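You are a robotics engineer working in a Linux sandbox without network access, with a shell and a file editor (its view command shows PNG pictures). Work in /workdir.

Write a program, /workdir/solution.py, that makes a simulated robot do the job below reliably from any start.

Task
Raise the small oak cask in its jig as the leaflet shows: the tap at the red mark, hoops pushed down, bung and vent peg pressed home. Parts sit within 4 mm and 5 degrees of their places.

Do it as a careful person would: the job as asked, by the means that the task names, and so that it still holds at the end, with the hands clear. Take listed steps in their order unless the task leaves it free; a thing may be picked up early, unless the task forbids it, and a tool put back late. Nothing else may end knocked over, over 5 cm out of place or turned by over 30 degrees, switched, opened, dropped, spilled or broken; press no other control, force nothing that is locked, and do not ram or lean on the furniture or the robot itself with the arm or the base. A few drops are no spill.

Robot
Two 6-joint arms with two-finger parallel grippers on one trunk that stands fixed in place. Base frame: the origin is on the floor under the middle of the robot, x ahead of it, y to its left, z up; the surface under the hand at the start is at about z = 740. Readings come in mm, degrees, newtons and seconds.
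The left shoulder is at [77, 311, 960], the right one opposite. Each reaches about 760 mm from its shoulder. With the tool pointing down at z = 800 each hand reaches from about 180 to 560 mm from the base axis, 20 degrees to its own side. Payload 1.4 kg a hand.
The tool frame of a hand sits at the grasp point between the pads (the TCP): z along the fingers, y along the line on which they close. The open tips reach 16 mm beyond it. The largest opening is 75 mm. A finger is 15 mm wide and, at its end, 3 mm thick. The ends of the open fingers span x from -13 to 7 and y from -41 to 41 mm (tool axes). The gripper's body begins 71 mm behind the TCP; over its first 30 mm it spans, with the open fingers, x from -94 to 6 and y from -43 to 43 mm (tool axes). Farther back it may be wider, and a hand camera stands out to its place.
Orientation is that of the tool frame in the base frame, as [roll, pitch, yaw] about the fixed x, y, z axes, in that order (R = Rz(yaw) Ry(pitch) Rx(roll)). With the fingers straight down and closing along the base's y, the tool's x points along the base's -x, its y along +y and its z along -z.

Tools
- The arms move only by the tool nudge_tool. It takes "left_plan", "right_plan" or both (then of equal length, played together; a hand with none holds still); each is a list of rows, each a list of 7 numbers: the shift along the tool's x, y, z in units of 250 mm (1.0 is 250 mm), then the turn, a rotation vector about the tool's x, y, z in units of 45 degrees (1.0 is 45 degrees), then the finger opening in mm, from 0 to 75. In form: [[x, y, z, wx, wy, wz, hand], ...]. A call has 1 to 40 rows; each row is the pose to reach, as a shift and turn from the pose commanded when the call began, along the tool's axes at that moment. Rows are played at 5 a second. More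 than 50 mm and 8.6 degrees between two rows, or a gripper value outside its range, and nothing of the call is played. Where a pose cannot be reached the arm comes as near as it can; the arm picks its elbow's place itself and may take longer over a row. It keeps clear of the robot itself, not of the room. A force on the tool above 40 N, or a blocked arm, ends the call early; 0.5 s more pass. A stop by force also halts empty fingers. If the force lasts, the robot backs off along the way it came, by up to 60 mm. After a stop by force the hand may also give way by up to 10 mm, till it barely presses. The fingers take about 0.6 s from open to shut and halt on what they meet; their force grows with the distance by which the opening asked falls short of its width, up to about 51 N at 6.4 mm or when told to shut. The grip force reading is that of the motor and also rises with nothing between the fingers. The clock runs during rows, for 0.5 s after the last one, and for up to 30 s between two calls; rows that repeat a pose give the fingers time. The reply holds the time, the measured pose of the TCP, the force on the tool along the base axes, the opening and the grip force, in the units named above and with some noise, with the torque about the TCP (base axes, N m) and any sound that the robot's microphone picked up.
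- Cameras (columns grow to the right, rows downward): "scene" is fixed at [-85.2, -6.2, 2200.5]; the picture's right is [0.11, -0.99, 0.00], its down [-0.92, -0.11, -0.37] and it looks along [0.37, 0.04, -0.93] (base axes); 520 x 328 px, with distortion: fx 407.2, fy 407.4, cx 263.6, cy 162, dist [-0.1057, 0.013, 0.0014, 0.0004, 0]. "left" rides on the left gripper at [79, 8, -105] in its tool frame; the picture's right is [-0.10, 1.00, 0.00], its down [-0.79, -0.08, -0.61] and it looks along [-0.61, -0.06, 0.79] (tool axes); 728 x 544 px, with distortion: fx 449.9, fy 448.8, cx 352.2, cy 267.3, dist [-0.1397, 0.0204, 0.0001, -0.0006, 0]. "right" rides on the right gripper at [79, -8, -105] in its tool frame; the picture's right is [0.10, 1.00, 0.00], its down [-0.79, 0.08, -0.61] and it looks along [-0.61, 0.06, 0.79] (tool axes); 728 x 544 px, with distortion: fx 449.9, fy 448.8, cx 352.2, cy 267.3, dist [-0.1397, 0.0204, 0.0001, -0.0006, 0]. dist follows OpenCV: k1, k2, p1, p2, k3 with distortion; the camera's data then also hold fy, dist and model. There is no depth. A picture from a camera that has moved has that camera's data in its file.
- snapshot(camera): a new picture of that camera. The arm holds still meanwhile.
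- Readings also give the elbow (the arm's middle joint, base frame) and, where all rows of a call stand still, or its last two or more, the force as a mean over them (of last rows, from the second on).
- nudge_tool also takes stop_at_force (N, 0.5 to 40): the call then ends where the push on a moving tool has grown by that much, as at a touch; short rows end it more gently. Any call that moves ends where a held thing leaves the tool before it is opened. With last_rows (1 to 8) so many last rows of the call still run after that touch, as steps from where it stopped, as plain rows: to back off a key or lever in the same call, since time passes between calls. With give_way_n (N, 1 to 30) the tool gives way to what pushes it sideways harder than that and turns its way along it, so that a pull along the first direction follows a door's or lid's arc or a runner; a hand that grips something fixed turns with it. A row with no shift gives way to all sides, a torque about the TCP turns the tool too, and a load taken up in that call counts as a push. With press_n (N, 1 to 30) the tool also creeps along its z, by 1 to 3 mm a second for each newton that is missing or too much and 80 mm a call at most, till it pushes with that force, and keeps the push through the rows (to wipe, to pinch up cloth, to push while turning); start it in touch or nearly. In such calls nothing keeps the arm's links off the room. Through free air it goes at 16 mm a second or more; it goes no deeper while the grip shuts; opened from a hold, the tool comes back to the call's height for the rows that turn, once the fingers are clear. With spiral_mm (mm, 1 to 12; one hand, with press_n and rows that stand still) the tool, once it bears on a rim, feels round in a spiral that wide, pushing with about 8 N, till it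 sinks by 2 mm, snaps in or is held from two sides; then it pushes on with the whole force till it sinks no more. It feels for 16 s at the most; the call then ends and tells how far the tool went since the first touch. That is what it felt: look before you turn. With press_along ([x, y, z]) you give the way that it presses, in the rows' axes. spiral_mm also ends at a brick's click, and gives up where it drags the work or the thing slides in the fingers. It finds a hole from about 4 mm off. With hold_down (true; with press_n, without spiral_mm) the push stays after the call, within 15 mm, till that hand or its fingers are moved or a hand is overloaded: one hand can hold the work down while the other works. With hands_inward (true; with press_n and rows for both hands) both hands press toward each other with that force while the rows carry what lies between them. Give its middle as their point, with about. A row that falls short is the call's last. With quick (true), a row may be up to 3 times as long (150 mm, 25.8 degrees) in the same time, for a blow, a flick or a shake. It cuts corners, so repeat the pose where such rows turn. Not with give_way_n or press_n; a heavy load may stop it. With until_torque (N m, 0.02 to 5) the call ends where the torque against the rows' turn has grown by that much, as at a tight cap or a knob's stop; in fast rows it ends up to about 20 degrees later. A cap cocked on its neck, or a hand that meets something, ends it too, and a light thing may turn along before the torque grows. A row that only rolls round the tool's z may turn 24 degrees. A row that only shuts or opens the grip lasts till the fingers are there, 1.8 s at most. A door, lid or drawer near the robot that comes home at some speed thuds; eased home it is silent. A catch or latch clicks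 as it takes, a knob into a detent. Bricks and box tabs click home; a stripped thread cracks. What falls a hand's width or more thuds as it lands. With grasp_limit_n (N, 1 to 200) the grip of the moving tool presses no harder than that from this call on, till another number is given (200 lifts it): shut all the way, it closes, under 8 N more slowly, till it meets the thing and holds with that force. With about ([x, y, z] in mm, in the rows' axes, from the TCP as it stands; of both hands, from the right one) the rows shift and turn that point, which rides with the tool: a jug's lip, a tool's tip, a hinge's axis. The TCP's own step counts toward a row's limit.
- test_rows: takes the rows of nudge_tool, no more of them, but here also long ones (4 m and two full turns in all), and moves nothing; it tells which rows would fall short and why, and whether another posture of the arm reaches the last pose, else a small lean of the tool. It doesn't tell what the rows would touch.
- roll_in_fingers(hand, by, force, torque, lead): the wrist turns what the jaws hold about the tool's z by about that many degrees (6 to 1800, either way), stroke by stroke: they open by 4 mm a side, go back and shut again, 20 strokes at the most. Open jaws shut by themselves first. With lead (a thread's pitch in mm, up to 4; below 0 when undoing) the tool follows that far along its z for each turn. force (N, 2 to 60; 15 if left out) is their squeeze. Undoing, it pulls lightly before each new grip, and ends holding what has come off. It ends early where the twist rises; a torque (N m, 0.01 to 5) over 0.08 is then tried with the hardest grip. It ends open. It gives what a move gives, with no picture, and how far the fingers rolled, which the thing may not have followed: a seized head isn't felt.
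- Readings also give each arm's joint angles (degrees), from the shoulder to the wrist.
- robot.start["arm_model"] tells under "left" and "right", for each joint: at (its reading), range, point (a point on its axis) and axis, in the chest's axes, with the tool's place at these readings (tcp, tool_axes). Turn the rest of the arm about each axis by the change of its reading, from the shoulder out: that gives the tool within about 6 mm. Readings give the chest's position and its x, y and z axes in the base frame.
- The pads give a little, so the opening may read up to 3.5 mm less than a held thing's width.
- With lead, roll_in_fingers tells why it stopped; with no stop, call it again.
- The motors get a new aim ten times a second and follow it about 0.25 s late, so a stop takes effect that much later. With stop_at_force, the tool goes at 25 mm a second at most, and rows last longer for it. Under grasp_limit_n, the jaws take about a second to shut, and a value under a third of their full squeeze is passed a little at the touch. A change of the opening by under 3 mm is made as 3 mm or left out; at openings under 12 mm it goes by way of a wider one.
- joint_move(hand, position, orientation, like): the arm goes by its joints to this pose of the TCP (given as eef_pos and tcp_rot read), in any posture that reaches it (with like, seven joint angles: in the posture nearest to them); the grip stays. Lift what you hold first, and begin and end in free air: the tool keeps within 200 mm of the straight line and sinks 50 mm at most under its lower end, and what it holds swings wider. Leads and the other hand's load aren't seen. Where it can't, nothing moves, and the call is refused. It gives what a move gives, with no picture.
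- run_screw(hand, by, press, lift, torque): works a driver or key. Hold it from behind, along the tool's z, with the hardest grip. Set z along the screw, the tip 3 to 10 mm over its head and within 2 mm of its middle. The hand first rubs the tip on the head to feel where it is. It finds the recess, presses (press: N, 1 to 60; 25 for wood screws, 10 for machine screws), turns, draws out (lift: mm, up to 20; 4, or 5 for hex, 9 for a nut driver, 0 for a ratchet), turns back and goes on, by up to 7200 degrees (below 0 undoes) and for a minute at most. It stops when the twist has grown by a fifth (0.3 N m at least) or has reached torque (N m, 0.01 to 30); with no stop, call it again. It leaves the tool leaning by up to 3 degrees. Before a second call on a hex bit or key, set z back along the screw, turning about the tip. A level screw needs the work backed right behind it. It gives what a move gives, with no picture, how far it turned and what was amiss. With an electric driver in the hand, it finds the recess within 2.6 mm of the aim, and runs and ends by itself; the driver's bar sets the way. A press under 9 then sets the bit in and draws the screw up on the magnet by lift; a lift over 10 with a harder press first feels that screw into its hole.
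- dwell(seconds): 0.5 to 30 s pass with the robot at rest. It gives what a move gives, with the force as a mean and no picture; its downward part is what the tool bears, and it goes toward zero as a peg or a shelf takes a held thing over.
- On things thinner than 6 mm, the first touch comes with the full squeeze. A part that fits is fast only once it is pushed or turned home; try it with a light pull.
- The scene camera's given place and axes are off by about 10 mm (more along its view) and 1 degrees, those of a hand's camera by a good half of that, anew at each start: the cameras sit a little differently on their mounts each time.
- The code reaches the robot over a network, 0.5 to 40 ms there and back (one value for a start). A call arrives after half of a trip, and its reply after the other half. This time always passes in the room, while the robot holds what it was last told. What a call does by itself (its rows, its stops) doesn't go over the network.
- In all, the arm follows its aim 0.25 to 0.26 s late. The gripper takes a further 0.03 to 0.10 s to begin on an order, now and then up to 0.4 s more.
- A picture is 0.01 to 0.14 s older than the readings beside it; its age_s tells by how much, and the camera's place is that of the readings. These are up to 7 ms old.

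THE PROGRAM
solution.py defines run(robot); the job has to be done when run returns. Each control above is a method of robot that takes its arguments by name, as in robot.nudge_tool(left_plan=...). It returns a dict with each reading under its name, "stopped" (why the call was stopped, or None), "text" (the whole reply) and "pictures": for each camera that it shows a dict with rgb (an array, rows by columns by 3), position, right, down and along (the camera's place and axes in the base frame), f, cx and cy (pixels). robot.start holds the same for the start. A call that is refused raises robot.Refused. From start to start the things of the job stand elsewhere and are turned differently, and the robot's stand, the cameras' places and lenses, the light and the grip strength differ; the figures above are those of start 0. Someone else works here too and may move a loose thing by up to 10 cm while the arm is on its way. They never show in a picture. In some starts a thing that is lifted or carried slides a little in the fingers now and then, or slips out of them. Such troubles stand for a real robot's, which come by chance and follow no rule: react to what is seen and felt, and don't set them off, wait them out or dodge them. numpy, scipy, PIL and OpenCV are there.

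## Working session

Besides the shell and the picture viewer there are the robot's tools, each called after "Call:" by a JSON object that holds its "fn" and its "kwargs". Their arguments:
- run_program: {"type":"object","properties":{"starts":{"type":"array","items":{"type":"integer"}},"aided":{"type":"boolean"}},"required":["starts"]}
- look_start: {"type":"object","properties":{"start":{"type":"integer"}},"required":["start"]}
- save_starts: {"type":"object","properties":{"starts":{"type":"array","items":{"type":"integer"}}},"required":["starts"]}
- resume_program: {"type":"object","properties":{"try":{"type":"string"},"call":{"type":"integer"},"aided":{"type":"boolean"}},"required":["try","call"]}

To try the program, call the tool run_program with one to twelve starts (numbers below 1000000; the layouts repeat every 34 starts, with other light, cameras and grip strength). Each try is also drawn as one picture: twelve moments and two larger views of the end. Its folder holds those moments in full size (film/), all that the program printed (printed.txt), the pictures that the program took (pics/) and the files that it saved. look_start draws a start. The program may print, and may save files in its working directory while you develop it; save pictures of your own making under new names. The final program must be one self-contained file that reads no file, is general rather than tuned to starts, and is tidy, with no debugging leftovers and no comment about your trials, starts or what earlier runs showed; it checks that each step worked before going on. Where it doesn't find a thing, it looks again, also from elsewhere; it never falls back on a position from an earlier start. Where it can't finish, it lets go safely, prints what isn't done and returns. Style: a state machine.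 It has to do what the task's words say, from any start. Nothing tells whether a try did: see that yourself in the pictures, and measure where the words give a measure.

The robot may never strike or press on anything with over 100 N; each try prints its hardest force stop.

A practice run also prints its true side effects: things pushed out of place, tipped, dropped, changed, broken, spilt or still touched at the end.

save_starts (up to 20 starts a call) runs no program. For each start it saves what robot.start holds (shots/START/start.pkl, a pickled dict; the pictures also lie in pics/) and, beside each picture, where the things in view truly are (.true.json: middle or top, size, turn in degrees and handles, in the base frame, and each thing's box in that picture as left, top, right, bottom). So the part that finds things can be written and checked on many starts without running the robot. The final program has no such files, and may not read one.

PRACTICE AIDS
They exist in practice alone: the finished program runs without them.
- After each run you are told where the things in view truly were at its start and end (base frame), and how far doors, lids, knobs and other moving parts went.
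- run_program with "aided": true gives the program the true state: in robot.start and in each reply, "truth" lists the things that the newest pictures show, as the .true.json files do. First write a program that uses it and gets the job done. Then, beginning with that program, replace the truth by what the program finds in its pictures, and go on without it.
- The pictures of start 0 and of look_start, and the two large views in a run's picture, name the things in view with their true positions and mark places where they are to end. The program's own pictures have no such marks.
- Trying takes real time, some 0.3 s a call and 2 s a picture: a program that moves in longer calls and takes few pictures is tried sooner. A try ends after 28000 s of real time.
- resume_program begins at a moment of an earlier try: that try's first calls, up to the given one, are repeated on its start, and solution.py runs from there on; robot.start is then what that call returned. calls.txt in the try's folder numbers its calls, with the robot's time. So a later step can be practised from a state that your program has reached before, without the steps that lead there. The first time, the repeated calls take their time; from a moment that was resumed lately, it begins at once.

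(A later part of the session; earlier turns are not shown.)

```bash
cd /workdir/dev; cat src/80_handle.py src/85_steps.py dbg.py exp6.py build.py; cat show.py off.py
```

```text
# ---------------------------------------------------------------- handling

class Moved(Trouble):
    """A thing is not where it was last seen."""


def observe(cell, arms, anchors, things, doubt=3.0):
    """Looks with some arms. Corrects their poses against the anchors, and fits things (body, sigma, pivot)."""
    views = [cell.look(arm) for arm in arms]
    bodies = [body for body, _, _ in things]
    target = apply(things[0][0].pose, things[0][2][:3, 3]) if things else anchors[0].pose[:3, 3]

    def camera(view, riders=()):
        return Loose(view, [doubt] * 3 + [doubt / 6] * 3, inv(view.pose) @ shift(*target), riders)

    for arm, view in zip(arms, views) if anchors else ():
        loose = camera(view, [arm.held] if arm.held else [])
        fit([view], anchors, cell.scene, [loose], [loose])
    loose = [Loose(*thing) for thing in things]
    cameras = [camera(view) for view in views if anchors]
    results = fit(views, list(dict.fromkeys(anchors + bodies)), cell.scene, loose + cameras, loose)
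    for arm, view in zip(arms, views):
        arm.local = view.pose @ inv(arm.calibration.tool(view.q) @ arm.calibration.mount())
    for arm in cell.arms.values():
        if arm.held in bodies:
            arm.take(arm.held)
        arm.carry()
    return SimpleNamespace(views=views, fits=results, doubt=[np.sqrt(np.diag(each.covariance)) for each in loose])


def go(cell, arm, posture, opening=None):
    """Travels to a posture; the other arm is parked first if it is in the way."""
    other = cell.other(arm)
    arm.local = np.eye(4)
    if apart(arm.spheres(posture[None]), other.spheres(other.q))[0] < 45:
        cell.park(other)
    try:
        arm.travel(posture, opening=opening)
    except NoWay:
        cell.park(other)
        arm.travel(posture, opening=opening)


def watch(cell, arm, points, skip, planned, elevation=(15, 60)):
    """Brings an arm's camera to where it sees the points, clear of the postures planned for the other arm."""
    other, middle = cell.other(arm), points.mean(0)
    arm.local = np.eye(4)
    options = np.r_[[arm.q], cell.viewpoints(arm, middle, (180, 300), elevation, 12000, 170)]
    for posture in planned:
        options = options[apart(arm.spheres(options), other.spheres(posture)) > 45]
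    options = options[arm.gaps(options) > 18] if len(options) else options
    if not len(options):
        raise Trouble(f"the {arm.hand} arm finds no place to watch from")
    away = norm((arm.tool(options) @ arm.calibration.mount())[:, :3, 3] - middle)
    merit = 8 * cell.visible(arm, options, points, skip).mean(1) - away / 100 - norm((options - arm.q) * arm.LEVER) / 700
    merit += 0.4 * (options == arm.q).all(1)
    for posture in options[np.argsort(-merit)[:4]]:
        try:
            return None if (posture == arm.q).all() else arm.travel(posture, opening=75)
        except NoWay:
            continue
    raise Trouble(f"the {arm.hand} arm cannot get to a place to watch from")


def pick(cell, move):
    """Takes a part and lifts it clear."""
    arm, body, pinch = move.arm, move.body, move.pinch
    spot, anchors = shift(*apply(move.grasp, [0, 0, 10])), cell.group(body.stand)
    slot = slot_of(cell, body)
    away = pinch.lift * UP if slot is None else body.pose[:3, :3] @ way_in(cell, slot)
    go(cell, arm, arm.calibration.solve(raised(body.pose @ move.grasp, pinch.lift))[0], pinch.opening)
    for height, doubt in ((pinch.depth + 5, 4.0), (0, 1.5)):
        sigma = [1, 1, 0.3, 0.4, 0.4, 1] if anchors else [doubt] * 3 + [doubt / 6, doubt / 6, doubt / 2]
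        if observe(cell, [arm], anchors, [(body, sigma, spot)], doubt).fits[body].overall < 0.42:
            raise Moved(f"the {body.name} is not where it was")
        arm.settle(raised(body.pose @ move.grasp, height), 1.6 + height / 8, (0, 0, 12), 2)
    arm.shut(pinch.width)
    if not 0.55 * pinch.width < arm.width < pinch.width + 4:
        raise Moved(f"the fingers have missed the {body.name}")
    body.pose, body.stand = arm.tool() @ inv(move.hold), None
    arm.take(body)
    arm.ease(raised(arm.tool(), 24), fade=0)
    arm.slide(raised(arm.tool(), away - 24 * UP))


def bring(cell, arm, pinch, targets):
    """Carries the held part to above the best of its targets, and returns that one."""
    index = cheapest(arm, arm.held, pinch, inv(arm.grip)[None], np.zeros(1), targets)[2]
    if index is None:
        raise Trouble(f"the {arm.held.name} cannot be set down as it is held")
    go(cell, arm, arm.calibration.solve(raised(targets[index], pinch.lift) @ inv(arm.grip))[0])
    return targets[index]


def steer(arm, target, point=(0, 0, 0), within=1.0):
    """Moves the held part through free air to a pose, with most care for one of its points."""
    arm.settle(target @ inv(arm.grip), within, apply(arm.grip, point))


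def press(arm, target, force, point=(0, 0, 0), step=3.0, **options):
    """Moves the held part toward a pose, to push at one of its points with a force given in that pose's axes."""
    arm.ease(target @ inv(arm.grip), step, target[:3, :3] @ force, apply(arm.grip, point), **options)


def let_go(arm, pinch):
    """Opens the fingers a little and lifts them off."""
    arm.ease(arm.tool(), fade=4, tremor=1.2)
    arm.take(None)
    arm.set_opening(pinch.width + RELEASE)
    arm.ease(raised(arm.tool(), pinch.depth + 4), fade=0, tremor=1.5)
    arm.slide(raised(arm.tool(), pinch.lift - pinch.depth - 4))


# ---------------------------------------------------------------- putting parts in place

def offset(target, body, point=(0, 0, 0)):
    """How far a point of a body is from where a target pose has it, in the target's axes."""
    return apply(inv(target) @ body.pose, point) - point


def footing(cell):
    """The jig and what lies in it, as marks for the cameras."""
    return [body for body in cell.group(cell.bodies["jig"]) if body not in cell.staves()]


def lay_in_jig(cell, arm, pinch, targets):
    """Sets the held hoop or bottom down in the jig, and returns whether it lies right."""
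    body, anchors = arm.held, footing(cell)
    loose = [(body, [2.5, 2.5, 1.5, 2, 2, 2 * (body.shape is BOTTOM)], np.eye(4))]
    target = bring(cell, arm, pinch, targets)
    for height in (17, 12):
        observe(cell, [arm], anchors, loose)
        steer(arm, raised(target, height), within=height / 12)
    press(arm, target, [0, 0, -3])
    let_go(arm, pinch)
    observe(cell, [arm], anchors, loose)
    body.stand = cell.bodies["jig"]
    return norm(offset(target, body)) < 4 and tilt(body.pose) < 2.5


def stand_in_slot(cell, arm, pinch, slot):
    """Sets the held stave in a slot, while the other arm watches.

    Its foot is put on the hoop, slid inward against the bottom's edge and so let down into the groove.
    """
    stave, other, anchors = arm.held, cell.other(arm), footing(cell)
    target, way = cell.bodies["jig"].pose @ SLOTS[slot], way_in(cell, slot)

    def look(doubt):
        observe(cell, [other], anchors, [(stave, doubt * np.array([1, 1, 1, 0.4, 0.4, 0.6]), shift(58, 0, 60))])
        return offset(target, stave, FOOT)

    planned, room = arm.calibration.solve(target @ shift(*np.array([way * [1.7, 1.5, 1], way, [0, 0, 0]]).T) @ inv(arm.grip))
    first = 0 if room[0] > 8 and arm.gaps(planned[:1], skip=[other])[0] > 6 else 1
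    go(cell, arm, planned[first])
    marks = np.r_[apply(stave.pose, [(62, y, z) for y in (-17, 17) for z in (0, 5, 60, 120)]),
                  apply(target, [(66, y, 22) for y in (-25, 0, 25)])]
    watch(cell, other, marks, [stave], planned[first:])
    look(3.0)
    if way[0] > 5:
        steer(arm, target @ shift(way[0], 0.6 * way[1], 27), FOOT, 2.0)
        look(1.5)
    for _ in range(3):
        arm.ease(target @ shift(4.5, 0, 26) @ inv(arm.grip))
        if norm(look(1.2)[:2] - [4.5, 0]) < 2:
            break
    press(arm, target @ shift(4.5, 0, 19), [0, 0, -1], FOOT, fade=1)
    press(arm, target @ shift(-1, 0, 17), [-1, 0, -1], FOOT, fade=2, step=1.5)
    for _ in range(3):
        press(arm, target, [0, 0, -4], FOOT)
        miss = look(1.2)
        if miss[2] > 8 or abs(miss[1]) < 1.5:
            break
        arm.ease(target @ shift(0, -0.5 * miss[1], 5) @ inv(arm.grip), fade=3)
    if miss[2] > 4:
        arm.ease(target @ shift(*way) @ inv(arm.grip))
        raise Trouble(f"the {stave.name} has not gone into the groove")
    let_go(arm, pinch)
    stave.stand = cell.bodies["jig"]
    look(2.0)
# ---- practice only
import pickle as _pk, time as _tm, sys as _sys, traceback as _tb
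np.set_printoptions(precision=1,suppress=True,linewidth=200)
DBG=SimpleNamespace(snaps=0,calls=0,fits=[],truth={},t0=_tm.time(),clock=0,log=[])
SHAPES={k:v for k,v in list(globals().items()) if isinstance(v,Shape)}
_LOG=open('log.txt','w')
def P(*a):
    print('[%d %ds %ds]'%(DBG.calls,DBG.clock,_tm.process_time()),*[('%.2f'%x if isinstance(x,(float,np.floating)) else x) for x in a],file=_LOG,flush=True)
class Rec:
    def __init__(s,r): s._r=r; s.start=r.start; s.Refused=r.Refused; [p.__setitem__('id','000_'+c) for c,p in (r.start.get('pictures') or {}).items()]; DBG.truth=r.start.get('truth',[])
    def __getattr__(s,n):
        f=getattr(s._r,n)
        def g(**k):
            r=f(**k); DBG.calls+=1; DBG.clock=r.get('clock',DBG.clock)
            for c,p in (r.get('pictures') or {}).items(): p['id']='%03d_%s'%(DBG.calls,c); p['k']=DBG.snaps; DBG.snaps+=1
            if r.get('truth'): DBG.truth=r['truth']
            if r.get('stopped') or any(w in r['text'] for w in ('short','sound','heard','reach','click','thud')): P('REPLY',n,r.get('stopped'),[l for l in r['text'].split('\n') if not l.startswith(('left_','right_','chest','clock'))])
            if 'clock' in r and 'left_eef_pos' in r: DBG.last=r
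            return r
        return g
_vinit=View.__init__
def _vi(s,picture,at,hand=None):
    _vinit(s,picture,at,hand); s.meta={k:v for k,v in picture.items() if k!='rgb'}
View.__init__=_vi
def _sh(sh):
    for k,v in SHAPES.items():
        if v is sh: return k
    return ('raw',sh.planes,sh.kinds,sh.tubes,sh.edges,sh.corners)
_fit=fit
def fit(views,bodies,scene,loose,coarse=()):
    ids={}; B=[]
    def ref(b):
        if b not in ids: ids[b]=len(B); B.append([b,b.pose.copy()])
        return ids[b]
    rec=dict(call=DBG.calls,by=_sys._getframe(1).f_code.co_name,views=[(v.meta,v.pose.copy(),v.hand,[ref(b) for b in scene(v)]) for v in views],bodies=[ref(b) for b in bodies])
    key=lambda t:('v',views.index(t)) if isinstance(t,View) else ('b',ref(t))
    rec['loose']=[([key(t) for t in l.seats if not isinstance(t,View) or t in views],l.sigma,l.frame,l in coarse) for l in loose]
    r=_fit(views,bodies,scene,loose,coarse)
    rec['B']=[(b.name,_sh(b.shape),p,b.pose.copy()) for b,p in B]; rec['after']=[v.pose.copy() for v in views]; rec['res']=[vars(r[b]) for b in bodies]
    DBG.fits.append(rec)
    if rec['by'] not in QUIET: P(' fit#%d'%(len(DBG.fits)-1),rec['by'],[v.meta['id'] for v in views][:3],' '.join('%s %.2f/%.2f/%d'%(b.name,r[b].share,r[b].faint,r[b].count) for b in bodies if r[b].count),*[l.state*l.sigma for l in loose[:4]])
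    return r
QUIET={'sight_fingers','sight_jig','refine'}
def guarded(f):
    def run(robot):
        try: f(Rec(robot))
        except BaseException as e: _tb.print_exc(file=_LOG); _LOG.flush(); print('CRASH',repr(e))
        _pk.dump((DBG.fits,DBG.log),open('fits.pkl','wb'))
    return run
import io as _io, glob as _gl
def _glob_ids():
    G={k:v for k,v in globals().items() if isinstance(v,(Shape,Pinch,type)) and not k.startswith('_') and getattr(v,'__module__',None)==Shape.__module__}
    G.update({'PIN%d'%i:p for i,p in enumerate(PINCHES.values())}); return G
def ckpt(tag,obj,robot):
    G={id(v):k for k,v in _glob_ids().items()}
    class K(_pk.Pickler):
        def persistent_id(s,o): return 'ROBOT' if o is robot else G.get(id(o))
    f=_io.BytesIO(); K(f).dump(obj)
    key=(round(DBG.last['clock'],1),tuple(np.round(DBG.last['left_eef_pos'],1)),tuple(np.round(DBG.last['right_eef_pos'],1)))
    _pk.dump((key,DBG.calls,f.getvalue()),open('ckpt_%04d.pkl'%DBG.calls,'wb')); P('CKPT',tag)
def restore(robot):
    st=robot.start
    if not st.get('clock'): return None
    G=_glob_ids(); best=None
    for f in _gl.glob('/workdir/runs/*/ckpt_*.pkl'):
        key,calls,data=_pk.load(open(f,'rb')); d=abs(key[0]-st['clock'])/20+norm(np.subtract(key[1],st['left_eef_pos']))+norm(np.subtract(key[2],st['right_eef_pos']))
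        if best is None or d<best[0]: best=(d,f,calls,data)
    class U(_pk.Unpickler):
        def persistent_load(s,k): return robot if k=='ROBOT' else G[k]
    DBG.calls=best[2]; DBG.last=st; P('RESUME',best[1],best[0]); return U(_io.BytesIO(best[3])).load()
def truth(name,near=None):
    T=[t for t in DBG.truth if name in t['name']]
    return T if near is None else min(T,key=lambda t:norm(np.subtract(t['centre'],near)),default=None)
def ut(T): return untwist(T)

def _wrap(name,after):
    f=globals()[name]
    def g(*a,**k):
        r=f(*a,**k); after(r,*a,**k); return r
    globals()[name]=g
_off=offset
def offset(target,body,point=(0,0,0)):
    r=_off(target,body,point); P('  offset',body.name,r,ut(inv(target)@body.pose)[3:]); return r
_wrap('press',lambda r,arm,target,force,point=(0,0,0),**k: P('  press',force,'->',_off(target,arm.held,point),ut(inv(target)@arm.held.pose)[3:],'F',target[:3,:3].T@arm.force,'w',arm.width))
_wrap('steer',lambda r,arm,target,point=(0,0,0),*a,**k: P('  steer',_off(target,arm.held,point),'sag',np.round(arm.sag,2).tolist()))
_wrap('pick',lambda r,cell,m: P('  picked',m.body.name,m.arm.hand,'w',m.arm.width,'q',m.arm.q))
_wrap('watch',lambda r,cell,arm,points,*a,**k: P('  watch from',(arm.tool()@arm.calibration.mount())[:3,3]-points.mean(0)))
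_ease=Arm.ease
def _e(s,T,step=4.0,force=None,point=(0,0,0),fade=8,tremor=1.8):
    _ease(s,T,step,force,point,fade,tremor)
    if fade>=8 and force is None: DBG.log.append(('sag',s.hand,s.q.copy(),s.command-s.q,s.held and s.held.name,s.held and s.grip.copy(),s.force.copy()))
Arm.ease=_e
def hoops(cell):
    a,b=cell.bodies['first iron hoop'],cell.bodies['second iron hoop']
    if a.pose[1,3]>b.pose[1,3]: a.pose,b.pose=b.pose,a.pose
@guarded
def run(robot):
    cell=restore(robot)
    if cell is None:
        cell=Cell(robot); survey(cell); hoops(cell); cell.note(robot.dwell(seconds=0.5)); ckpt('surveyed',cell,robot)
        for b in cell.bodies.values(): P(b.name,ut(b.pose))
    jig=cell.bodies['jig']
    for n,TG in (('first iron hoop',jig.pose@shift(0,0,15)@AROUND),('bottom',jig.pose@shift(0,0,29)@turn(2,[90,-90]))):
        b=cell.bodies[n]
        if b.stand is jig: continue
        m=plan_move(cell,b,PINCHES[b.shape],TG); pick(cell,m)
        if n=='bottom': observe(cell,[m.arm],[],[(b,[2,2,2,3,3,5],np.eye(4))])
        P('LAID',n,lay_in_jig(cell,m.arm,m.pinch,TG)); cell.note(robot.dwell(seconds=0.5)); ckpt(n,cell,robot)
    fails=0
    while any(s.stand is not jig for s in cell.staves()):
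        m=StavePlanner(cell).first_move(); P('MOVE',m.body.name,slot_of(cell,m.body),'->',m.slot,m.arm.hand,STAVE_PINCHES.index(m.pinch),'lean',np.degrees(np.arccos(-m.grasp[2,2])))
        pick(cell,m)
        for k in range(3):
            try: stand_in_slot(cell,m.arm,m.pinch,m.slot); break
            except Trouble as e:
                P('TROUBLE',e)
                if k==2 or m.arm.held is None or m.arm.width<3: raise
        P('TRUTH',truth('stave',apply(m.body.pose,[62,0,75])),'mine',apply(m.body.pose,[61.5,0,75])); cell.note(robot.dwell(seconds=0.5)); ckpt('stave',cell,robot)
import glob,sys,os
parts=[f for f in sorted(glob.glob('/workdir/dev/src/*.py'))]
s=''.join(open(f).read() for f in parts)
for x in sys.argv[1:]: s+='\n\n'+open('/workdir/dev/'+x).read()
compile(s,'solution.py','exec'); open('/workdir/solution.py','w').write(s); print(len(s.splitlines()),'lines')
from off import *
r=Run(sys.argv[1]); ks=[]
for a in sys.argv[2:]:
    if a.startswith('-'): continue
    ks+=list(range(int(a.split(':')[0]),int(a.split(':')[1]))) if ':' in a else [int(a)]
o=dict(a[1:].split('=') for a in sys.argv[2:] if a.startswith('-'))
sc=float(o.get('s',1)); crop=tuple(map(int,o['c'].split(','))) if 'c' in o else None
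ims=[im[:int(440*sc)] if not crop else im for k in ks for im in r.show(k,sc,crop,not o.get('b'))]
sheet(ims,'/workdir/pics/a.png',int(o.get('n',2)),None,float(o.get('z',1)))
from core import *
import glob,os,json,re
SH={k:v for k,v in list(globals().items()) if isinstance(v,Shape)}
def unsh(s):
    if isinstance(s,str): return SH[s]
    o=Shape(); o.planes,o.kinds,o.tubes,o.edges=s[1:5]; o._cover(s[5]); return o
class Run:
    def __init__(s,name):
        s.dir=glob.glob('/workdir/runs/%s*'%name)[0] if not os.path.isdir('/workdir/runs/'+name) else '/workdir/runs/'+name
        s.fits,s.log=pickle.load(open(s.dir+'/fits.pkl','rb'))[:2]
        s.files=sorted([f for f in glob.glob(s.dir+'/pics/*.png') if not os.path.basename(f).startswith('000')],key=lambda f:int(os.path.basename(f).split('_')[0]))
        s.snaps=[int(l.split()[0]) for l in open(s.dir+'/calls.txt') if 'snapshot' in l]
        ks=[v[0]['k'] for r in s.fits for v in r['views'] if 'k' in v[0]]; s.skip=len(s.files)-1-max(ks) if ks and 'RESUME' in open(s.dir+('/log.txt' if os.path.exists(s.dir+'/log.txt') else '/printed.txt')).read(300) else 0
        s.start=int(s.dir.split('start')[-1].split('_')[0])
    def rgb(s,meta):
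        n,c=meta['id'].split('_'); n=int(n)
        f=s.dir+'/pics/000_%s.png'%c if n==0 else s.files[meta['k']+s.skip if 'k' in meta else s.snaps.index(n)]
        return cv2.imread(f)[:,:,::-1].copy()
    def view(s,meta,at,hand): 
        v=View(dict(meta,rgb=s.rgb(meta)),at,hand); v.meta=meta; return v
    def survey(s):
        V,jig,cal=s.log[0]; st=pickle.load(open('/workdir/shots/%d/start.pkl'%(s.start%34),'rb')); cell=Cell(SimpleNamespace(start=st))
        for h,a in cell.arms.items(): a.calibration.values,a.calibration.sightings,a.calibration.mounts=cal[h]
        cell.add('jig',JIG,jig); out=[]
        for meta,at,hand,q,bl in V:
            v=s.view(meta,at,hand); v.q=q; v.fingers=hand_shape(75); v.blockers=[Body(n,unsh(x),p) for n,x,p in bl]; v.cover(cell.own_hand(v)); out.append(v)
        return cell,out
    def show(s,k,scale=1,crop=None,after=True):
        r=s.fits[k]; B=[Body(n,unsh(x),p1 if after else p0) for n,x,p0,p1 in r['B']]; out=[]
        for (meta,at,hand,sc),at1 in zip(r['views'],r['after']):
            v=s.view(meta,at1 if after else at,hand); im=overlay(v,[B[i] for i in r['bodies']],[B[i] for i in sc],scale,crop)
            cv2.putText(im:=np.ascontiguousarray(im),'#%d %s'%(k,meta['id']),(4,34),0,0.55,(0,255,255),1,cv2.LINE_AA); out.append(im)
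        return out
```

```bash
cd /workdir; ls runs | tail -30; ls runs/019_start5 | head -40; cat dev/core.py dev/t13.py dev/t11.py dev/t12.py dev/fake.py dev/world.py | head -220
```

```text
004_start0
005_start0
006_start0
007_start0
007_start4
008_start0
008_start1
008_start2
009_start0
009_start1
010_start0
011_start0
012_start1
013_start8
014_start0
014_start1
015_start0
015_start1
016_start0
016_start2
016_start5
017_start0
017_start2
017_start5
018_start0
019_start0
019_start14
019_start5
019_start9
020_start9
calls.txt
ckpt_0061.pkl
ckpt_0090.pkl
ckpt_0121.pkl
ckpt_0155.pkl
ckpt_0196.pkl
ckpt_0231.pkl
ckpt_0272.pkl
ckpt_0313.pkl
ckpt_0348.pkl
ckpt_0400.pkl
film
film.png
fits.pkl
log.txt
pics
printed.txt
solution.py
"""dev: load the source parts into this namespace"""
import glob as _g, os as _o, pickle, sys, time
for _f in sorted(_g.glob('/workdir/dev/src/*.py')):
    if not _o.path.basename(_f).startswith('99'): exec(compile(open(_f).read(),_f,'exec'))
np.set_printoptions(precision=2,suppress=True,linewidth=220)
sys.path.insert(0,'/workdir/dev')
from sheet import sheet, gam
def overlay(view,bodies,scene,scale=1,crop=None,g=0.7,meas=True):
    im=gam(view.rgb[:,:,::-1],g); im=cv2.resize(im,None,fx=scale,fy=scale,interpolation=cv2.INTER_CUBIC); P=[]
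    for b in bodies:
        e=expect(view,b,scene)
        if len(e.points)<2: continue
        measure(e,5); w=shares(e.offset,e.strength,1.2).sum(1); P.append(e.pixels)
        for p,ww,f in zip(e.pixels,w,e.firm):
            c=((0,255,0) if f else (255,200,0)) if ww>0.5 else ((255,0,255) if f else (0,0,255))
            cv2.circle(im,tuple((((p+0.5)*scale-0.5)*16).round().astype(int)),int(12*max(1,scale/2)),c,-1,cv2.LINE_AA,4)
    if crop and P:
        c=(np.concatenate(P).min(0)+np.concatenate(P).max(0))/2*scale
        x0=int(np.clip(c[0]-crop[0]/2,0,max(0,im.shape[1]-crop[0]))); y0=int(np.clip(c[1]-crop[1]/2,0,max(0,im.shape[0]-crop[1])))
        im=im[y0:y0+crop[1],x0:x0+crop[0]]
    return im
from off import *
import off
r=Run('019_start14')
import io
def load(run,n):
    G={k:v for k,v in vars(sys.modules['core']).items()}
    class U(pickle.Unpickler):
        def persistent_load(s,k): return SimpleNamespace(start=None) if k=='ROBOT' else (list(PINCHES.values())[int(k[3:])] if k.startswith('PIN') else G[k])
        def find_class(s,m,n): return G[n] if m=='<run_path>' else super().find_class(m,n)
    return U(io.BytesIO(pickle.load(open(f'/workdir/runs/{run}/ckpt_{n:04d}.pkl','rb'))[2])).load()
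cell=load('019_start14',165); arm=cell.arms['left']
q=[e[2] for e in r.log if e[0]=='sag' and e[4]=='bottom'][3]
p,rad=arm.spheres(q,16)
for b in cell.bodies.values():
    d=b.shape.distance(apply(inv(b.pose),p),rad)
    if d.min()<25: k=d.argmin(); print(b.name,d.min().round(1),k,len(rad),apply(inv(arm.tool(q)),p[k]),rad[k], apply(inv(arm.tool(q)),apply(b.pose,[58,0,150])))
print(arm.kinematics.wrist,arm.kinematics.links)
from fake import *
for i in range(34):
    cell=world(i); B=cell.bodies; J=B['jig'].pose; B['first iron hoop'].pose=J@shift(0,0,15); out=[]
    b=B['bottom']; p0=b.pose.copy()
    for dx in (0,15,30):
        b.pose=shift(dx,0,0)@p0
        m=plan_move(cell,b,PINCHES[BOTTOM],J@shift(0,0,29)@turn(2,[90,-90]))
        out.append('--' if m is None else '%s lean %d skew %d (%.1f)'%(m.arm.hand[0],np.degrees(np.arccos(-m.grasp[2,2])).round(),untwist(m.grasp@inv(m.hold))[5].round(),m.cost))
    print(i,J[:2,3].round(),p0[:2,3].round(),round(heading(p0[:,0])),out)
from off import *
np.set_printoptions(precision=2,suppress=True,linewidth=200)
for name in sys.argv[1:]:
    r=Run(name); print(name)
    for e in r.log:
        if e[0]=='sag': print(e[1][0],e[2].round(0).astype(int),e[3],e[4] and e[4][-12:],e[6])
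"""dry run: a robot that follows its commands exactly; no pictures"""
import world as W, core, sys, numpy as np, time
from core import *
G=core.__dict__
class Fake:
    def __init__(s,cell): s.cell=cell; s.clock=0; s.start=cell.robot.start
def send(self,commands,opening=None,**o):
    if opening is not None: self.opening=float(np.clip(opening,0,75))
    self.command=np.array(commands[-1]); self.q=self.command-self.sag; self.cell.robot.clock+=0.5+0.2*len(commands)
    self.width=self.opening if self.opening>1 else getattr(self,'expect',0); self.carry()
Arm.shut=lambda s,w:s.send([s.command]*5,0)
Arm.send=send; Arm.deflection=lambda s,f,p:np.zeros(6)
from collections import defaultdict
def observe(cell,arms,anchors,things,doubt=3):
    cell.robot.clock+=1.2
    return SimpleNamespace(views=[],fits=defaultdict(lambda:SimpleNamespace(share=1,faint=1,overall=1,count=50)))
G['observe']=observe
_pick=G['pick']
def pick(cell,m): m.arm.expect=m.pinch.width; _pick(cell,m)
G['pick']=pick
def world(i):
    cell=W.world(i); cell.robot=Fake(cell)
    for a in cell.arms.values(): a.command=a.q.copy()
    for o,n in (('iron 1','first iron hoop'),('iron 2','second iron hoop'),('copper','copper hoop')):
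        cell.bodies[n]=cell.bodies.pop(o); cell.bodies[n].name=n
    for n in ('bung','peg'): cell.bodies[n].stand=cell.bodies['tray']
    return cell
if __name__=='__main__':
  for i in map(int,sys.argv[1:]):
    cell=world(i); jig=cell.bodies['jig']; B=cell.bodies; t=time.time(); out=[]
    B['first iron hoop'].pose=jig.pose@shift(0,0,15); B['bottom'].pose=jig.pose@shift(0,0,29)@turn(2,90); B['bottom'].stand=B['first iron hoop'].stand=jig
    try:
        while any(s.stand is not jig for s in cell.staves()):
            m=StavePlanner(cell).first_move(); out.append('%s%s%d>%d'%(m.arm.hand[0],'fst'[STAVE_PINCHES.index(m.pinch)],np.degrees(np.arccos(-m.grasp[2,2])).round(),m.slot))
            pick(cell,m); stand_in_slot(cell,m.arm,m.pinch,m.slot)
    except Trouble as e: out.append('FAIL '+str(e))
    print(i,' '.join(out),round(cell.robot.clock),round(time.time()-t),flush=True)
from core import *
from lay import layout
JIGS=pickle.load(open('/workdir/dev/jigs.pkl','rb'))
def world(i):
    T=layout(i); cell=Cell(SimpleNamespace(start=pickle.load(open(f'/workdir/shots/{i}/start.pkl','rb'))))
    g=lambda n:[t for t in T if t['name']==n]
    j=JIGS[i][:2] if i not in (3,12) else (485,85)
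    cell.add('jig',JIG,on_table(*j)); cell.fences.remove(cell.unseen)
    for k,t in enumerate(sorted(g('iron hoop'),key=lambda t:t['centre'][1])): cell.add('iron %d'%(k+1),IRON,on_table(*t['centre'][:2]))
    for n,m,s in (('copper','copper hoop',COPPER),('bottom','cask bottom',BOTTOM),('head','cask head',HEAD)):
        t=g(m)[0]; cell.add(n,s,on_table(*t['centre'][:2],t['yaw']))
    t=g('rubber bung')[0]; tr=cell.add('tray',TRAY,on_table(*t['centre'][:2],t['yaw']+90,7)@inv(TRAY_SEATS['bung']))
    cell.add('bung',BUNG,tr.pose@TRAY_SEATS['bung']); cell.add('peg',PEG,tr.pose@TRAY_SEATS['peg'])
    L=[t for t in g('oak stave') if t['centre'][1]>150]; R=[t for t in g('oak stave') if t['centre'][1]<150]
    for n,S in (('rack 1',R),('rack 2',L)):
        yaw=S[0]['yaw']; c=np.mean([t['centre'][:2] for t in S],0)
        at=on_table(*c,yaw)@shift(-26*(5-len(S)),-1,0); cell.add(n,RACK,at)
        for k in range(5): cell.add(f'{n} stave {k}',TAP_STAVE if (n,k)==('rack 1',0) else STAVE,at@SOCKETS[k]).stand=cell.bodies[n]
    cell.leaflet.pose=on_table(max(740,j[0]+250),0)@turn(1,12); cell.leaflet.shape=Shape().box(0,200,j[1]-230,j[1]+200,-20,330,'unknown',False)
    for a in cell.arms.values(): a.q=np.array([18.0*(1 if a.hand=='left' else -1),-25,112,55,0,0])
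    return cell
def lean(G): return np.degrees(np.arctan2(-G[2,0]*-1,-G[2,2]))
if __name__=='__main__':
  for i in range(34):
    cell=world(i); J=cell.bodies['jig'].pose; B=cell.bodies; out=[]; t=time.time()
    def go(n,targets):
        m=plan_move(cell,B[n],PINCHES[B[n].shape],targets)
        out.append('%s:%s'%(n,'--' if m is None else '%s%d(%.1f)'%(m.arm.hand[0],lean(m.grasp).round(),m.cost))); B[n].pose=targets[0]
    go('iron 1',J@shift(0,0,14)@AROUND); go('bottom',J@shift(0,0,28)@turn(2,[90,-90]))
    for k,s in enumerate(cell.staves()): s.pose=J@shift(0,0,14)@turn(2,36*k)
    go('copper',J@shift(0,0,162)@AROUND); B['copper'].pose=J@shift(0,0,104)
    go('iron 2',J@shift(0,0,160)@AROUND); B['iron 2'].pose=J@shift(0,0,144)
    go('head',J@shift(0,0,155)@AROUND); go('bung',J@shift(0,0,163)@AROUND); go('peg',J@shift(0,0,178)@AROUND)
    print(i,' '.join(out),round(time.time()-t,1))
```

View /workdir/start0/pics/000_scene.png

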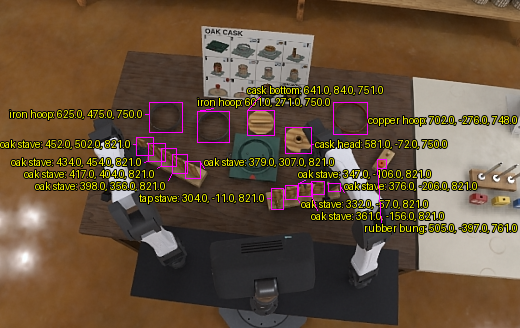

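View /workdir/runs/019_start5/film.png

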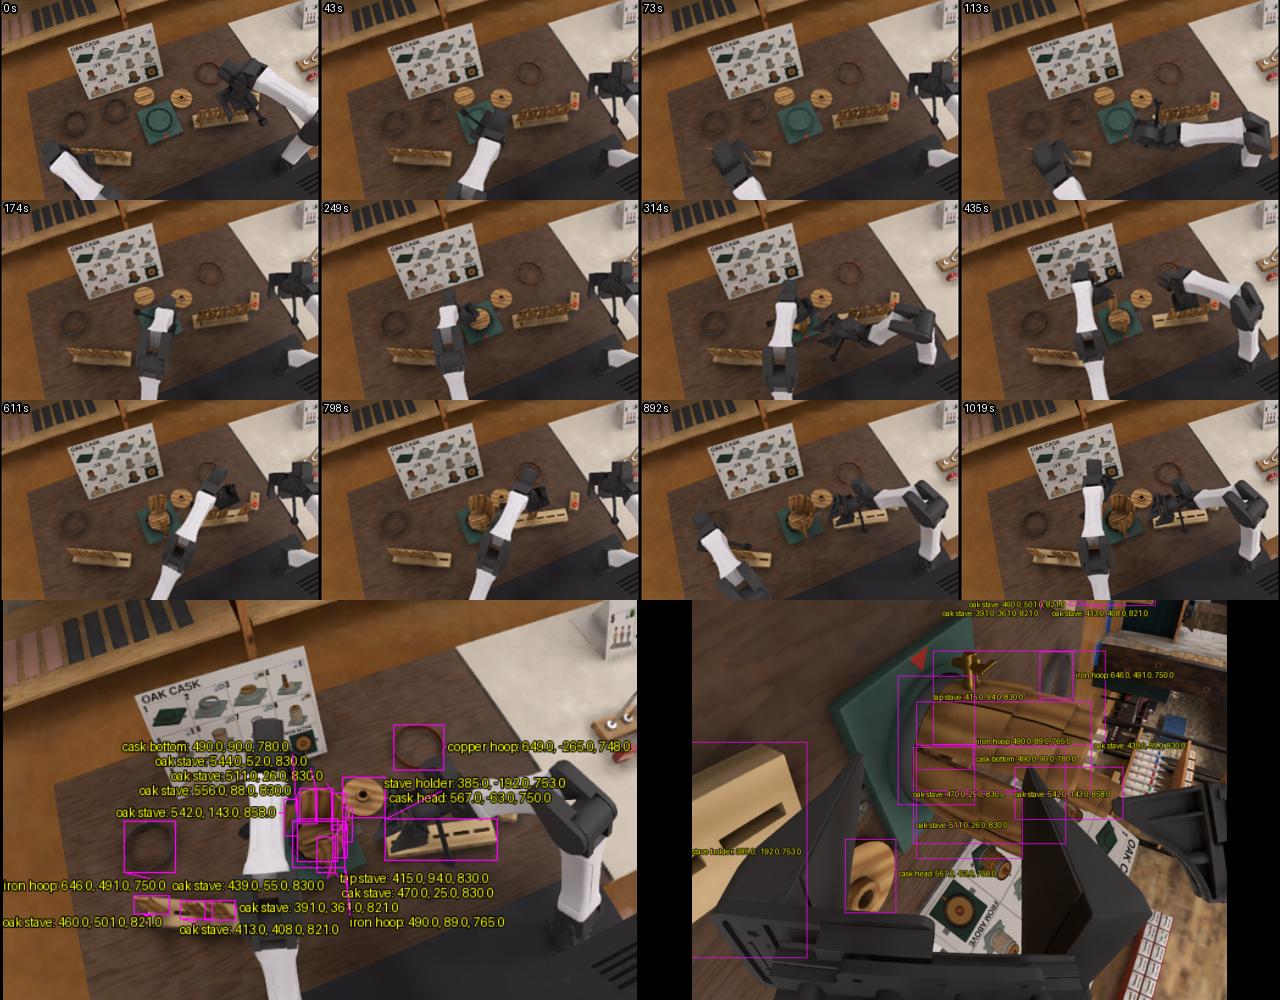

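```bash
cd /workdir; sed -n '/CKPT bottom/,$p' runs/019_start5/log.txt | grep -v 'fit#' | cut -c1-170 | head -150
```

```text
[121 262s 18s] CKPT bottom
[121 262s 19s] MOVE first rack stave 0 None -> 0 left 0 lean 30.00
[131 289s 21s]   picked first rack stave 0 left w 8.30 q [-45.6  48.   34.7  75.7  24.   54.4]
[134 306s 22s]   watch from [-187.4  -43.   113.2]
[136 307s 22s]   offset first rack stave 0 [ 8.5 -0.7 27.6] [-0.3  0.2 -0.4]
[139 312s 23s]   offset first rack stave 0 [ 4.7 -0.8 22.9] [-0.1 -0.2 -0.4]
[140 314s 23s]   press [0, 0, -1] -> [-2.3 -1.2 -3.9] [-0.3  0.3 -0.1] F [ 0.5 -0.2 -0.2] w 8.30
[141 316s 23s]   press [-1, 0, -1] -> [-1.6 -2.6 -4.9] [-0.6  0.2 -0.2] F [-1.   0.5 -0.1] w 8.30
[142 320s 23s]   press [0, 0, -4] -> [ 1.4 -1.7  0.6] [-0.2 -0.1  0.1] F [-1.3  1.1  3.9] w 8.30
[144 321s 23s]   offset first rack stave 0 [ 1.8 -1.6  1.1] [-0.1 -0.4 -0.2]
[146 327s 23s]   press [0, 0, -4] -> [ 1.4 -0.7  0.4] [-0.  -0.1  0.1] F [1.4 0.4 3.7] w 8.30
[148 328s 23s]   offset first rack stave 0 [1.7 0.1 0.9] [-0.  -0.3 -0.3]
[154 335s 24s]   offset first rack stave 0 [ 1.  -0.1  0.5] [0.1 3.9 0.6]
[154 335s 24s] TRUTH {'name': 'tap stave', 'centre': [409.0, 90.0, 828.0], 'size': [43.0, 44.0, 150.0], 'yaw': -90.0, 'tilt': 5, 'foot_top_z': [752.0, 905.0]} mine [409.1
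[155 337s 24s] CKPT stave
[155 337s 26s] MOVE second rack stave 4 None -> 5 left 0 lean 20.00
[165 358s 27s]   picked second rack stave 4 left w 7.80 q [-18.4   0.1 108.7  64.5 -21.6  96.9]
[169 383s 27s]   watch from [-137.6  -99.   184.7]
[171 384s 28s]   offset second rack stave 4 [ 5.7  1.9 27.3] [ 0.5 -1.2  0.3]
[174 388s 28s]   offset second rack stave 4 [ 1.5  2.7 21.6] [0.5 0.5 0.1]
[177 392s 28s]   offset second rack stave 4 [ 0.7  2.3 20.5] [0.2 0.9 0.2]
[180 397s 29s]   offset second rack stave 4 [ 8.2  1.5 30. ] [ 0.6 -1.   0.4]
[181 399s 29s]   press [0, 0, -1] -> [-2.4  3.   0.8] [0.4 0.4 0.2] F [-2.6 -0.  -1. ] w 7.80
[182 402s 29s]   press [-1, 0, -1] -> [-3.4  1.7 -1.9] [ 0.7  0.5 -0. ] F [ 1.9  0.3 -0.2] w 7.80
[183 406s 29s]   press [0, 0, -4] -> [-3.2  3.4 -1.9] [ 0.3  0.6 -0. ] F [-0.2  0.3  3.2] w 7.80
[185 407s 29s]   offset second rack stave 4 [-0.4  3.3 -0.6] [ 0.5  0.9 -0.2]
[187 412s 29s]   press [0, 0, -4] -> [-0.1  0.9 -0.5] [0.1 0.1 0. ] F [ 0.9 -0.8  4.4] w 7.80
[189 413s 30s]   offset second rack stave 4 [ 0.2  0.7 -1. ] [0.3 0.1 0. ]
[195 421s 30s]   offset second rack stave 4 [-2.2  0.5  1.3] [ 0.3  4.5 -0.3]
[195 421s 30s] TRUTH {'name': 'oak stave', 'centre': [556.0, 92.0, 830.0], 'size': [43.0, 17.0, 150.0], 'yaw': 91.0, 'tilt': 4, 'foot_top_z': [754.0, 905.0]} mine [541.9 
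[196 422s 30s] CKPT stave
[196 422s 32s] MOVE first rack stave 3 None -> 2 right 0 lean 20.00
[207 454s 33s]   picked first rack stave 3 right w 8.30 q [ 25.3  24.7  78.7  86.4  15.9 -47.2]
[210 477s 34s]   watch from [ -8.9 220.7 154.9]
[212 478s 34s]   offset first rack stave 3 [ 9.  -0.8 25. ] [-0.1 -0.9 -0.8]
[215 482s 35s]   offset first rack stave 3 [ 5.2 -1.5 26.9] [-0.4 -0.4  0.4]
[216 485s 35s]   press [0, 0, -1] -> [-0.7  0.4  3. ] [ 0.2 -0.1  0. ] F [-1.1 -0.2  1.4] w 8.30
[217 487s 35s]   press [-1, 0, -1] -> [ -2.7  -3.9 -11.4] [-0.6 -0.3  0.2] F [ 1.3 -0.5 -0.8] w 8.30
[218 491s 35s]   press [0, 0, -4] -> [ 1.  -1.4  1. ] [ 0.  -0.2 -0. ] F [0.4 0.  4.5] w 8.30
[220 492s 35s]   offset first rack stave 3 [ 1.1 -3.3  0.8] [-0.5 -0.5  0.3]
[222 498s 35s]   press [0, 0, -4] -> [ 1.5 -1.   0.4] [-0.1 -0.3  0.2] F [ 1.9 -1.8  3.9] w 8.30
[224 499s 36s]   offset first rack stave 3 [ 0.6 -0.  -0.6] [ 0.  -0.1  0.3]
[230 506s 36s]   offset first rack stave 3 [3.4 1.2 1.4] [ 1.   2.1 -0.9]
[230 506s 36s] TRUTH {'name': 'oak stave', 'centre': [469.0, 26.0, 830.0], 'size': [43.0, 17.0, 150.0], 'yaw': -19.0, 'tilt': 5, 'foot_top_z': [754.0, 905.0]} mine [455.2
[231 508s 36s] CKPT stave
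[231 508s 38s] MOVE first rack stave 3 2 -> 4 right 0 lean 40.00
[242 539s 40s]   picked first rack stave 3 right w 8.30 q [45.6 37.3 57.5 58.7 32.8 59.5]
[245 553s 40s]   watch from [-87.2 230.4 156.4]
[247 554s 40s]   offset first rack stave 3 [ 19.  -19.9  28.7] [-0.1 -0.8  0.2]
[249 561s 41s]   steer [-1.5 -0.   0. ] sag [-0.03, -0.15, -0.09, -0.25, -0.04, 0.01]
[251 562s 41s]   offset first rack stave 3 [ 7.8 -7.1 27.2] [-0.6  0.4 -0.3]
[254 566s 42s]   offset first rack stave 3 [ 2.8 -3.5 20.9] [-0.8  0.4 -0.2]
[257 570s 42s]   offset first rack stave 3 [ 4.8 -4.2 21.1] [-1.   0.1 -0.1]
[260 574s 43s]   offset first rack stave 3 [ 5.  -5.2 21.2] [-1.3  0.3 -0.1]
[261 577s 43s]   press [0, 0, -1] -> [-0.   1.   1.3] [0.2 0.1 0.3] F [0.9 2.5 1.6] w 8.30
[262 580s 43s]   press [-1, 0, -1] -> [ -7.3  -8.  -11.6] [-1.8  1.3  0.1] F [ 1.2 -1.8 -1.4] w 8.30
[263 583s 43s]   press [0, 0, -4] -> [ 0.8  0.1 -0.7] [-0.  -0.1  0.1] F [0.6 0.3 5.1] w 8.30
[265 584s 43s]   offset first rack stave 3 [1.8 1.1 0.3] [0.1 0.  0.1]
[271 592s 44s]   offset first rack stave 3 [-1.1  3.1  2.6] [-1.1  1.8  1.1]
[271 592s 44s] TRUTH {'name': 'oak stave', 'centre': [544.0, 53.0, 830.0], 'size': [43.0, 17.0, 150.0], 'yaw': 56.0, 'tilt': 4, 'foot_top_z': [754.0, 905.0]} mine [529.9 
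[272 593s 44s] CKPT stave
[272 593s 46s] MOVE first rack stave 2 None -> 3 left 0 lean 45.00
[284 629s 47s]   picked first rack stave 2 left w 7.80 q [-50.7  56.   26.8  62.6  34.   43. ]
[286 643s 48s]   watch from [ -82.  -145.4  192.4]
[288 644s 48s]   offset first rack stave 2 [ 17.5 -18.4  26. ] [-0.7 -0.9 -2. ]
[290 650s 48s]   steer [-1.1  0.3 -2.9] sag [-0.01, -0.33, -0.02, -0.2, -0.1, -0.01]
[292 651s 49s]   offset first rack stave 2 [ 8.5 -2.8 24.5] [ 0.6  0.1 -2. ]
[295 656s 50s]   offset first rack stave 2 [ 3.5 -1.9 23. ] [-0.9 -0.3  1.8]
[298 660s 50s]   offset first rack stave 2 [ 1.8 -1.2 21.6] [-0.8 -0.   0.4]
[301 664s 51s]   offset first rack stave 2 [ 4.7  0.5 26.1] [ 0.3  0.5 -1.1]
[302 667s 51s]   press [0, 0, -1] -> [ 1.6 -0.1  1.2] [-0.  -0.2 -0.1] F [-0.8  0.2  0. ] w 7.80
[303 670s 51s]   press [-1, 0, -1] -> [-2.6 -1.6 -4.7] [-0.4  0.8 -0.3] F [1.4 0.3 0. ] w 7.80
[304 674s 51s]   press [0, 0, -4] -> [-0.9 -1.9 -1.1] [-0.2  0.3 -0.1] F [-1.  -0.4  2.1] w 7.80
[306 675s 51s]   offset first rack stave 2 [-0.6 -1.4 -2.2] [-0.4 -0.3 -0.4]
[312 683s 52s]   offset first rack stave 2 [-1.4  0.7 -1.6] [ 0.1  3.6 -2.7]
[312 683s 52s] TRUTH {'name': 'oak stave', 'centre': [509.0, 26.0, 830.0], 'size': [43.0, 17.0, 150.0], 'yaw': 17.0, 'tilt': 4, 'foot_top_z': [754.0, 905.0]} mine [496.6 
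[313 684s 52s] CKPT stave
[313 684s 53s] MOVE first rack stave 4 None -> 2 right 0 lean 20.00
[324 715s 55s]   picked first rack stave 4 right w 8.30 q [ 19.3  17.9  88.2  81.5  17.6 -53.6]
[327 737s 55s]   watch from [ -2.9 205.3 211.7]
[329 738s 56s]   offset first rack stave 4 [12.6 -7.1 26.4] [ 0.4 -1.6  0.8]
[331 744s 56s]   steer [ 0.5 -1.  -3. ] sag [0.0, -0.08, -0.52, -0.0, 0.19, 0.11]
[333 745s 56s]   offset first rack stave 4 [ 8.6 -7.2 23.7] [-0.2 -0.1  0.3]
[336 749s 57s]   offset first rack stave 4 [ 6.  -0.7 23.9] [-0.4 -0.   0. ]
[337 752s 57s]   press [0, 0, -1] -> [ 1.9 -4.  -6.6] [-0.8 -0.4  0.1] F [-0.2  0.  -0.2] w 8.60
[338 755s 57s]   press [-1, 0, -1] -> [-5.5 -4.7 -2.5] [-0.9  0.7  0.2] F [ 1.8 -0.6 -1.7] w 8.60
[339 759s 57s]   press [0, 0, -4] -> [ 3.2 -0.7 -0.6] [ 0.1 -0.5 -0.1] F [ 0.2 -0.3  2.6] w 8.30
[341 760s 57s]   offset first rack stave 4 [ 3.3 -0.5 -0.1] [ 0.  -0.4  0.3]
[347 768s 58s]   offset first rack stave 4 [5.5 0.7 2.5] [0.9 1.5 0.1]
[347 768s 58s] TRUTH {'name': 'oak stave', 'centre': [469.0, 27.0, 830.0], 'size': [43.0, 17.0, 150.0], 'yaw': -19.0, 'tilt': 4, 'foot_top_z': [754.0, 905.0]} mine [454.5
[348 769s 58s] CKPT stave
[348 769s 60s] MOVE first rack stave 1 None -> 1 left 0 lean 40.00
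[361 811s 61s]   picked first rack stave 1 left w 7.50 q [-47.9  48.6  37.1  64.9  30.3  48.3]
[364 826s 61s]   watch from [-136.5 -149.5  119.1]
[366 827s 61s]   offset first rack stave 1 [44.1 -5.1 27.2] [ 0.4 -1.3 -1. ]
[368 834s 61s]   steer [ 0.1 -1.5 -2.2] sag [-0.12, -0.35, -0.04, -0.12, 0.12, 0.06]
[370 835s 62s]   offset first rack stave 1 [22.1 -1.3 24.5] [-0.1  0.   0.3]
[373 840s 63s]   offset first rack stave 1 [ 7.7 -2.2 25.2] [-0.9 -0.7  0.6]
[376 844s 63s]   offset first rack stave 1 [ 8.4 -1.6 24.7] [-0.6 -0.8  0.6]
[379 848s 64s]   offset first rack stave 1 [ 5.9 -2.  24.2] [-0.6 -0.2  1. ]
[380 850s 64s]   press [0, 0, -1] -> [1.8 1.3 1.8] [ 0.3  0.  -0.1] F [ 1.3 -1.3  0.5] w 7.50
[381 853s 64s]   press [-1, 0, -1] -> [ 0.4 -4.8 -2.6] [-0.7  0.   0.3] F [ 0.9 -0.4 -1.2] w 7.80
[382 857s 64s]   press [0, 0, -4] -> [ 3.7 -2.3  0.3] [-0.3 -0.4 -0.2] F [-0.4  0.5  3.5] w 7.80
[384 858s 64s]   offset first rack stave 1 [ 2.1 -1.9  1. ] [-0.5 -0.5  0. ]
[386 864s 64s]   press [0, 0, -4] -> [ 2.1 -1.6  0.6] [-0.3 -0.4 -0.1] F [ 0.5 -0.2  5. ] w 7.80
[388 865s 65s]   offset first rack stave 1 [ 1.6 -2.   0.5] [-0.3 -0.4 -0.2]
[390 870s 65s]   press [0, 0, -4] -> [ 2.2 -1.2  0.5] [-0.1 -0.3 -0. ] F [-0.5  0.7  4.6] w 7.50
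[392 872s 65s]   offset first rack stave 1 [ 3.  -3.1  0.7] [-0.9 -0.6  0.2]
[399 881s 66s]   offset first rack stave 1 [ 3.  -4.8  0.8] [-0.6 -0.4  0.5]
[399 881s 66s] TRUTH {'name': 'oak stave', 'centre': [438.0, 55.0, 830.0], 'size': [43.0, 17.0, 150.0], 'yaw': -56.0, 'tilt': 1, 'foot_top_z': [755.0, 905.0]} mine [422.3
[400 882s 66s] CKPT stave
[400 882s 67s] MOVE second rack stave 1 None -> 6 left 0 lean 25.00
[410 911s 69s]   picked second rack stave 1 left w 4.20 q [ 20.1  16.7  84.1  56.  -16.6 -41. ]
[411 919s 69s]   watch from [-265.5 -251.7  118.8]
[413 920s 70s]   offset second rack stave 1 [15.2 13.7 24.7] [-0.3  0.5  1. ]
[414 924s 70s]   steer [ 1.1  1.2 -2.1] sag [-0.09, -0.41, -0.07, -0.12, -0.0, 0.13]
[416 925s 70s]   offset second rack stave 1 [ 9.6  7.3 24.9] [-0.   0.1 -0.1]
[419 929s 71s]   offset second rack stave 1 [ 3.9  2.4 23. ] [-0.3  0.2 -0.4]
[422 934s 71s]   offset second rack stave 1 [ 4.8 -1.3 25.2] [-0.2  0.1 -0.6]
[423 936s 71s]   press [0, 0, -1] -> [ 1.3 -0.1  3.1] [-0.1 -0.   0. ] F [ 0.5 -0.7  0.5] w 4.20
[424 939s 71s]   press [-1, 0, -1] -> [-3.9  0.3  1.9] [-0.2  0.3 -0. ] F [-2.2  2.7 -1.9] w 3.90
[425 944s 71s]   press [0, 0, -4] -> [ 2.7 -9.8 17.6] [-2.  -1.  -0.1] F [-1.6  2.   8.5] w 4.20
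[427 945s 72s]   offset second rack stave 1 [ 2.7 -8.8 17.1] [-2.5 -1.1  0.2]
[428 948s 72s] TROUBLE the second rack stave 1 has not gone into the groove
[429 950s 72s]   watch from [-265.9 -249.7  118.9]
[431 951s 73s]   offset second rack stave 1 [13.6 13.9 26.3] [ 1.7 -0.  -0.5]
[432 954s 73s]   steer [-0.1  1.3  0.8] sag [-0.09, -0.22, -0.3, -0.08, 0.04, 0.06]
[434 955s 73s]   offset second rack stave 1 [ 7.4  5.4 27.1] [-0.1 -0.  -0.2]
[437 960s 74s]   offset second rack stave 1 [ 3.5 -1.1 22.7] [ 0.1  0.3 -0.6]
[438 962s 74s]   press [0, 0, -1] -> [-3.2  1.6 -3.6] [ 0.5  0.4 -0. ] F [ 1.9 -2.6  0.4] w 4.20
[439 964s 74s]   press [-1, 0, -1] -> [-6.5  1.1 -2.3] [ 0.3  0.9 -0.1] F [ 1.  -2.   1.1] w 3.90
[440 969s 74s]   press [0, 0, -4] -> [ 0.7 -7.3 12.6] [-1.4 -0.5  0. ] F [-1.5  0.1  6.5] w 4.20
[442 970s 74s]   offset second rack stave 1 [ 0.2 -7.  11.4] [-1.8 -0.6  0.3]
[443 974s 74s] TROUBLE the second rack stave 1 has not gone into the groove
[444 975s 74s]   watch from [-267.2 -249.7  115.9]
[446 976s 75s]   offset second rack stave 1 [21.9 17.8 31. ] [ 3.   0.5 -0.1]
[448 983s 75s]   steer [-1.   0.6 -1.7] sag [-0.03, -0.28, 0.01, -0.27, -0.04, 0.0]
[450 984s 76s]   offset second rack stave 1 [ 9.7  4.4 25.8] [ 0.   0.3 -0.6]
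[453 988s 76s]   offset second rack stave 1 [ 4.3  1.9 22.4] [ 0.1 -0.3  0.6]
[454 990s 76s]   press [0, 0, -1] -> [-0.9  7.4 -7.1] [1.2 0.2 0.2] F [-0.5  2.3 -1.3] w 3.90
[455 993s 76s]   press [-1, 0, -1] -> [-6.1  4.8 -5.3] [0.9 1.2 0. ] F [-0.2  2.7 -1.3] w 3.90
[456 997s 76s]   press [0, 0, -4] -> [ 1.6 -5.1  8.8] [-1.1 -0.6  0.1] F [ 0.1 -0.1  5.6] w 3.90
[458 998s 77s]   offset second rack stave 1 [ 1.4 -4.8  6.8] [-0.9 -0.7  0.3]
[460 1004s 77s]   press [0, 0, -4] -> [ 2.5 -5.7  6.9] [-0.9 -0.6 -0. ] F [ 0.5 -0.7  6.8] w 3.90
[462 1005s 77s]   offset second rack stave 1 [ 3.3 -6.1  6.8] [-0.7 -0.5  0. ]
[464 1011s 77s]   press [0, 0, -4] -> [ 2.3 -5.2  6.8] [-1.  -0.5 -0.1] F [ 0.6 -0.8  6.6] w 3.90
[466 1012s 78s]   offset second rack stave 1 [ 2.7 -4.4  7. ] [-1.  -0.5  0.1]
[468 1018s 78s] TROUBLE the second rack stave 1 has not gone into the groove
Traceback (most recent call last):
  File "solution.py", line 1831, in run
```

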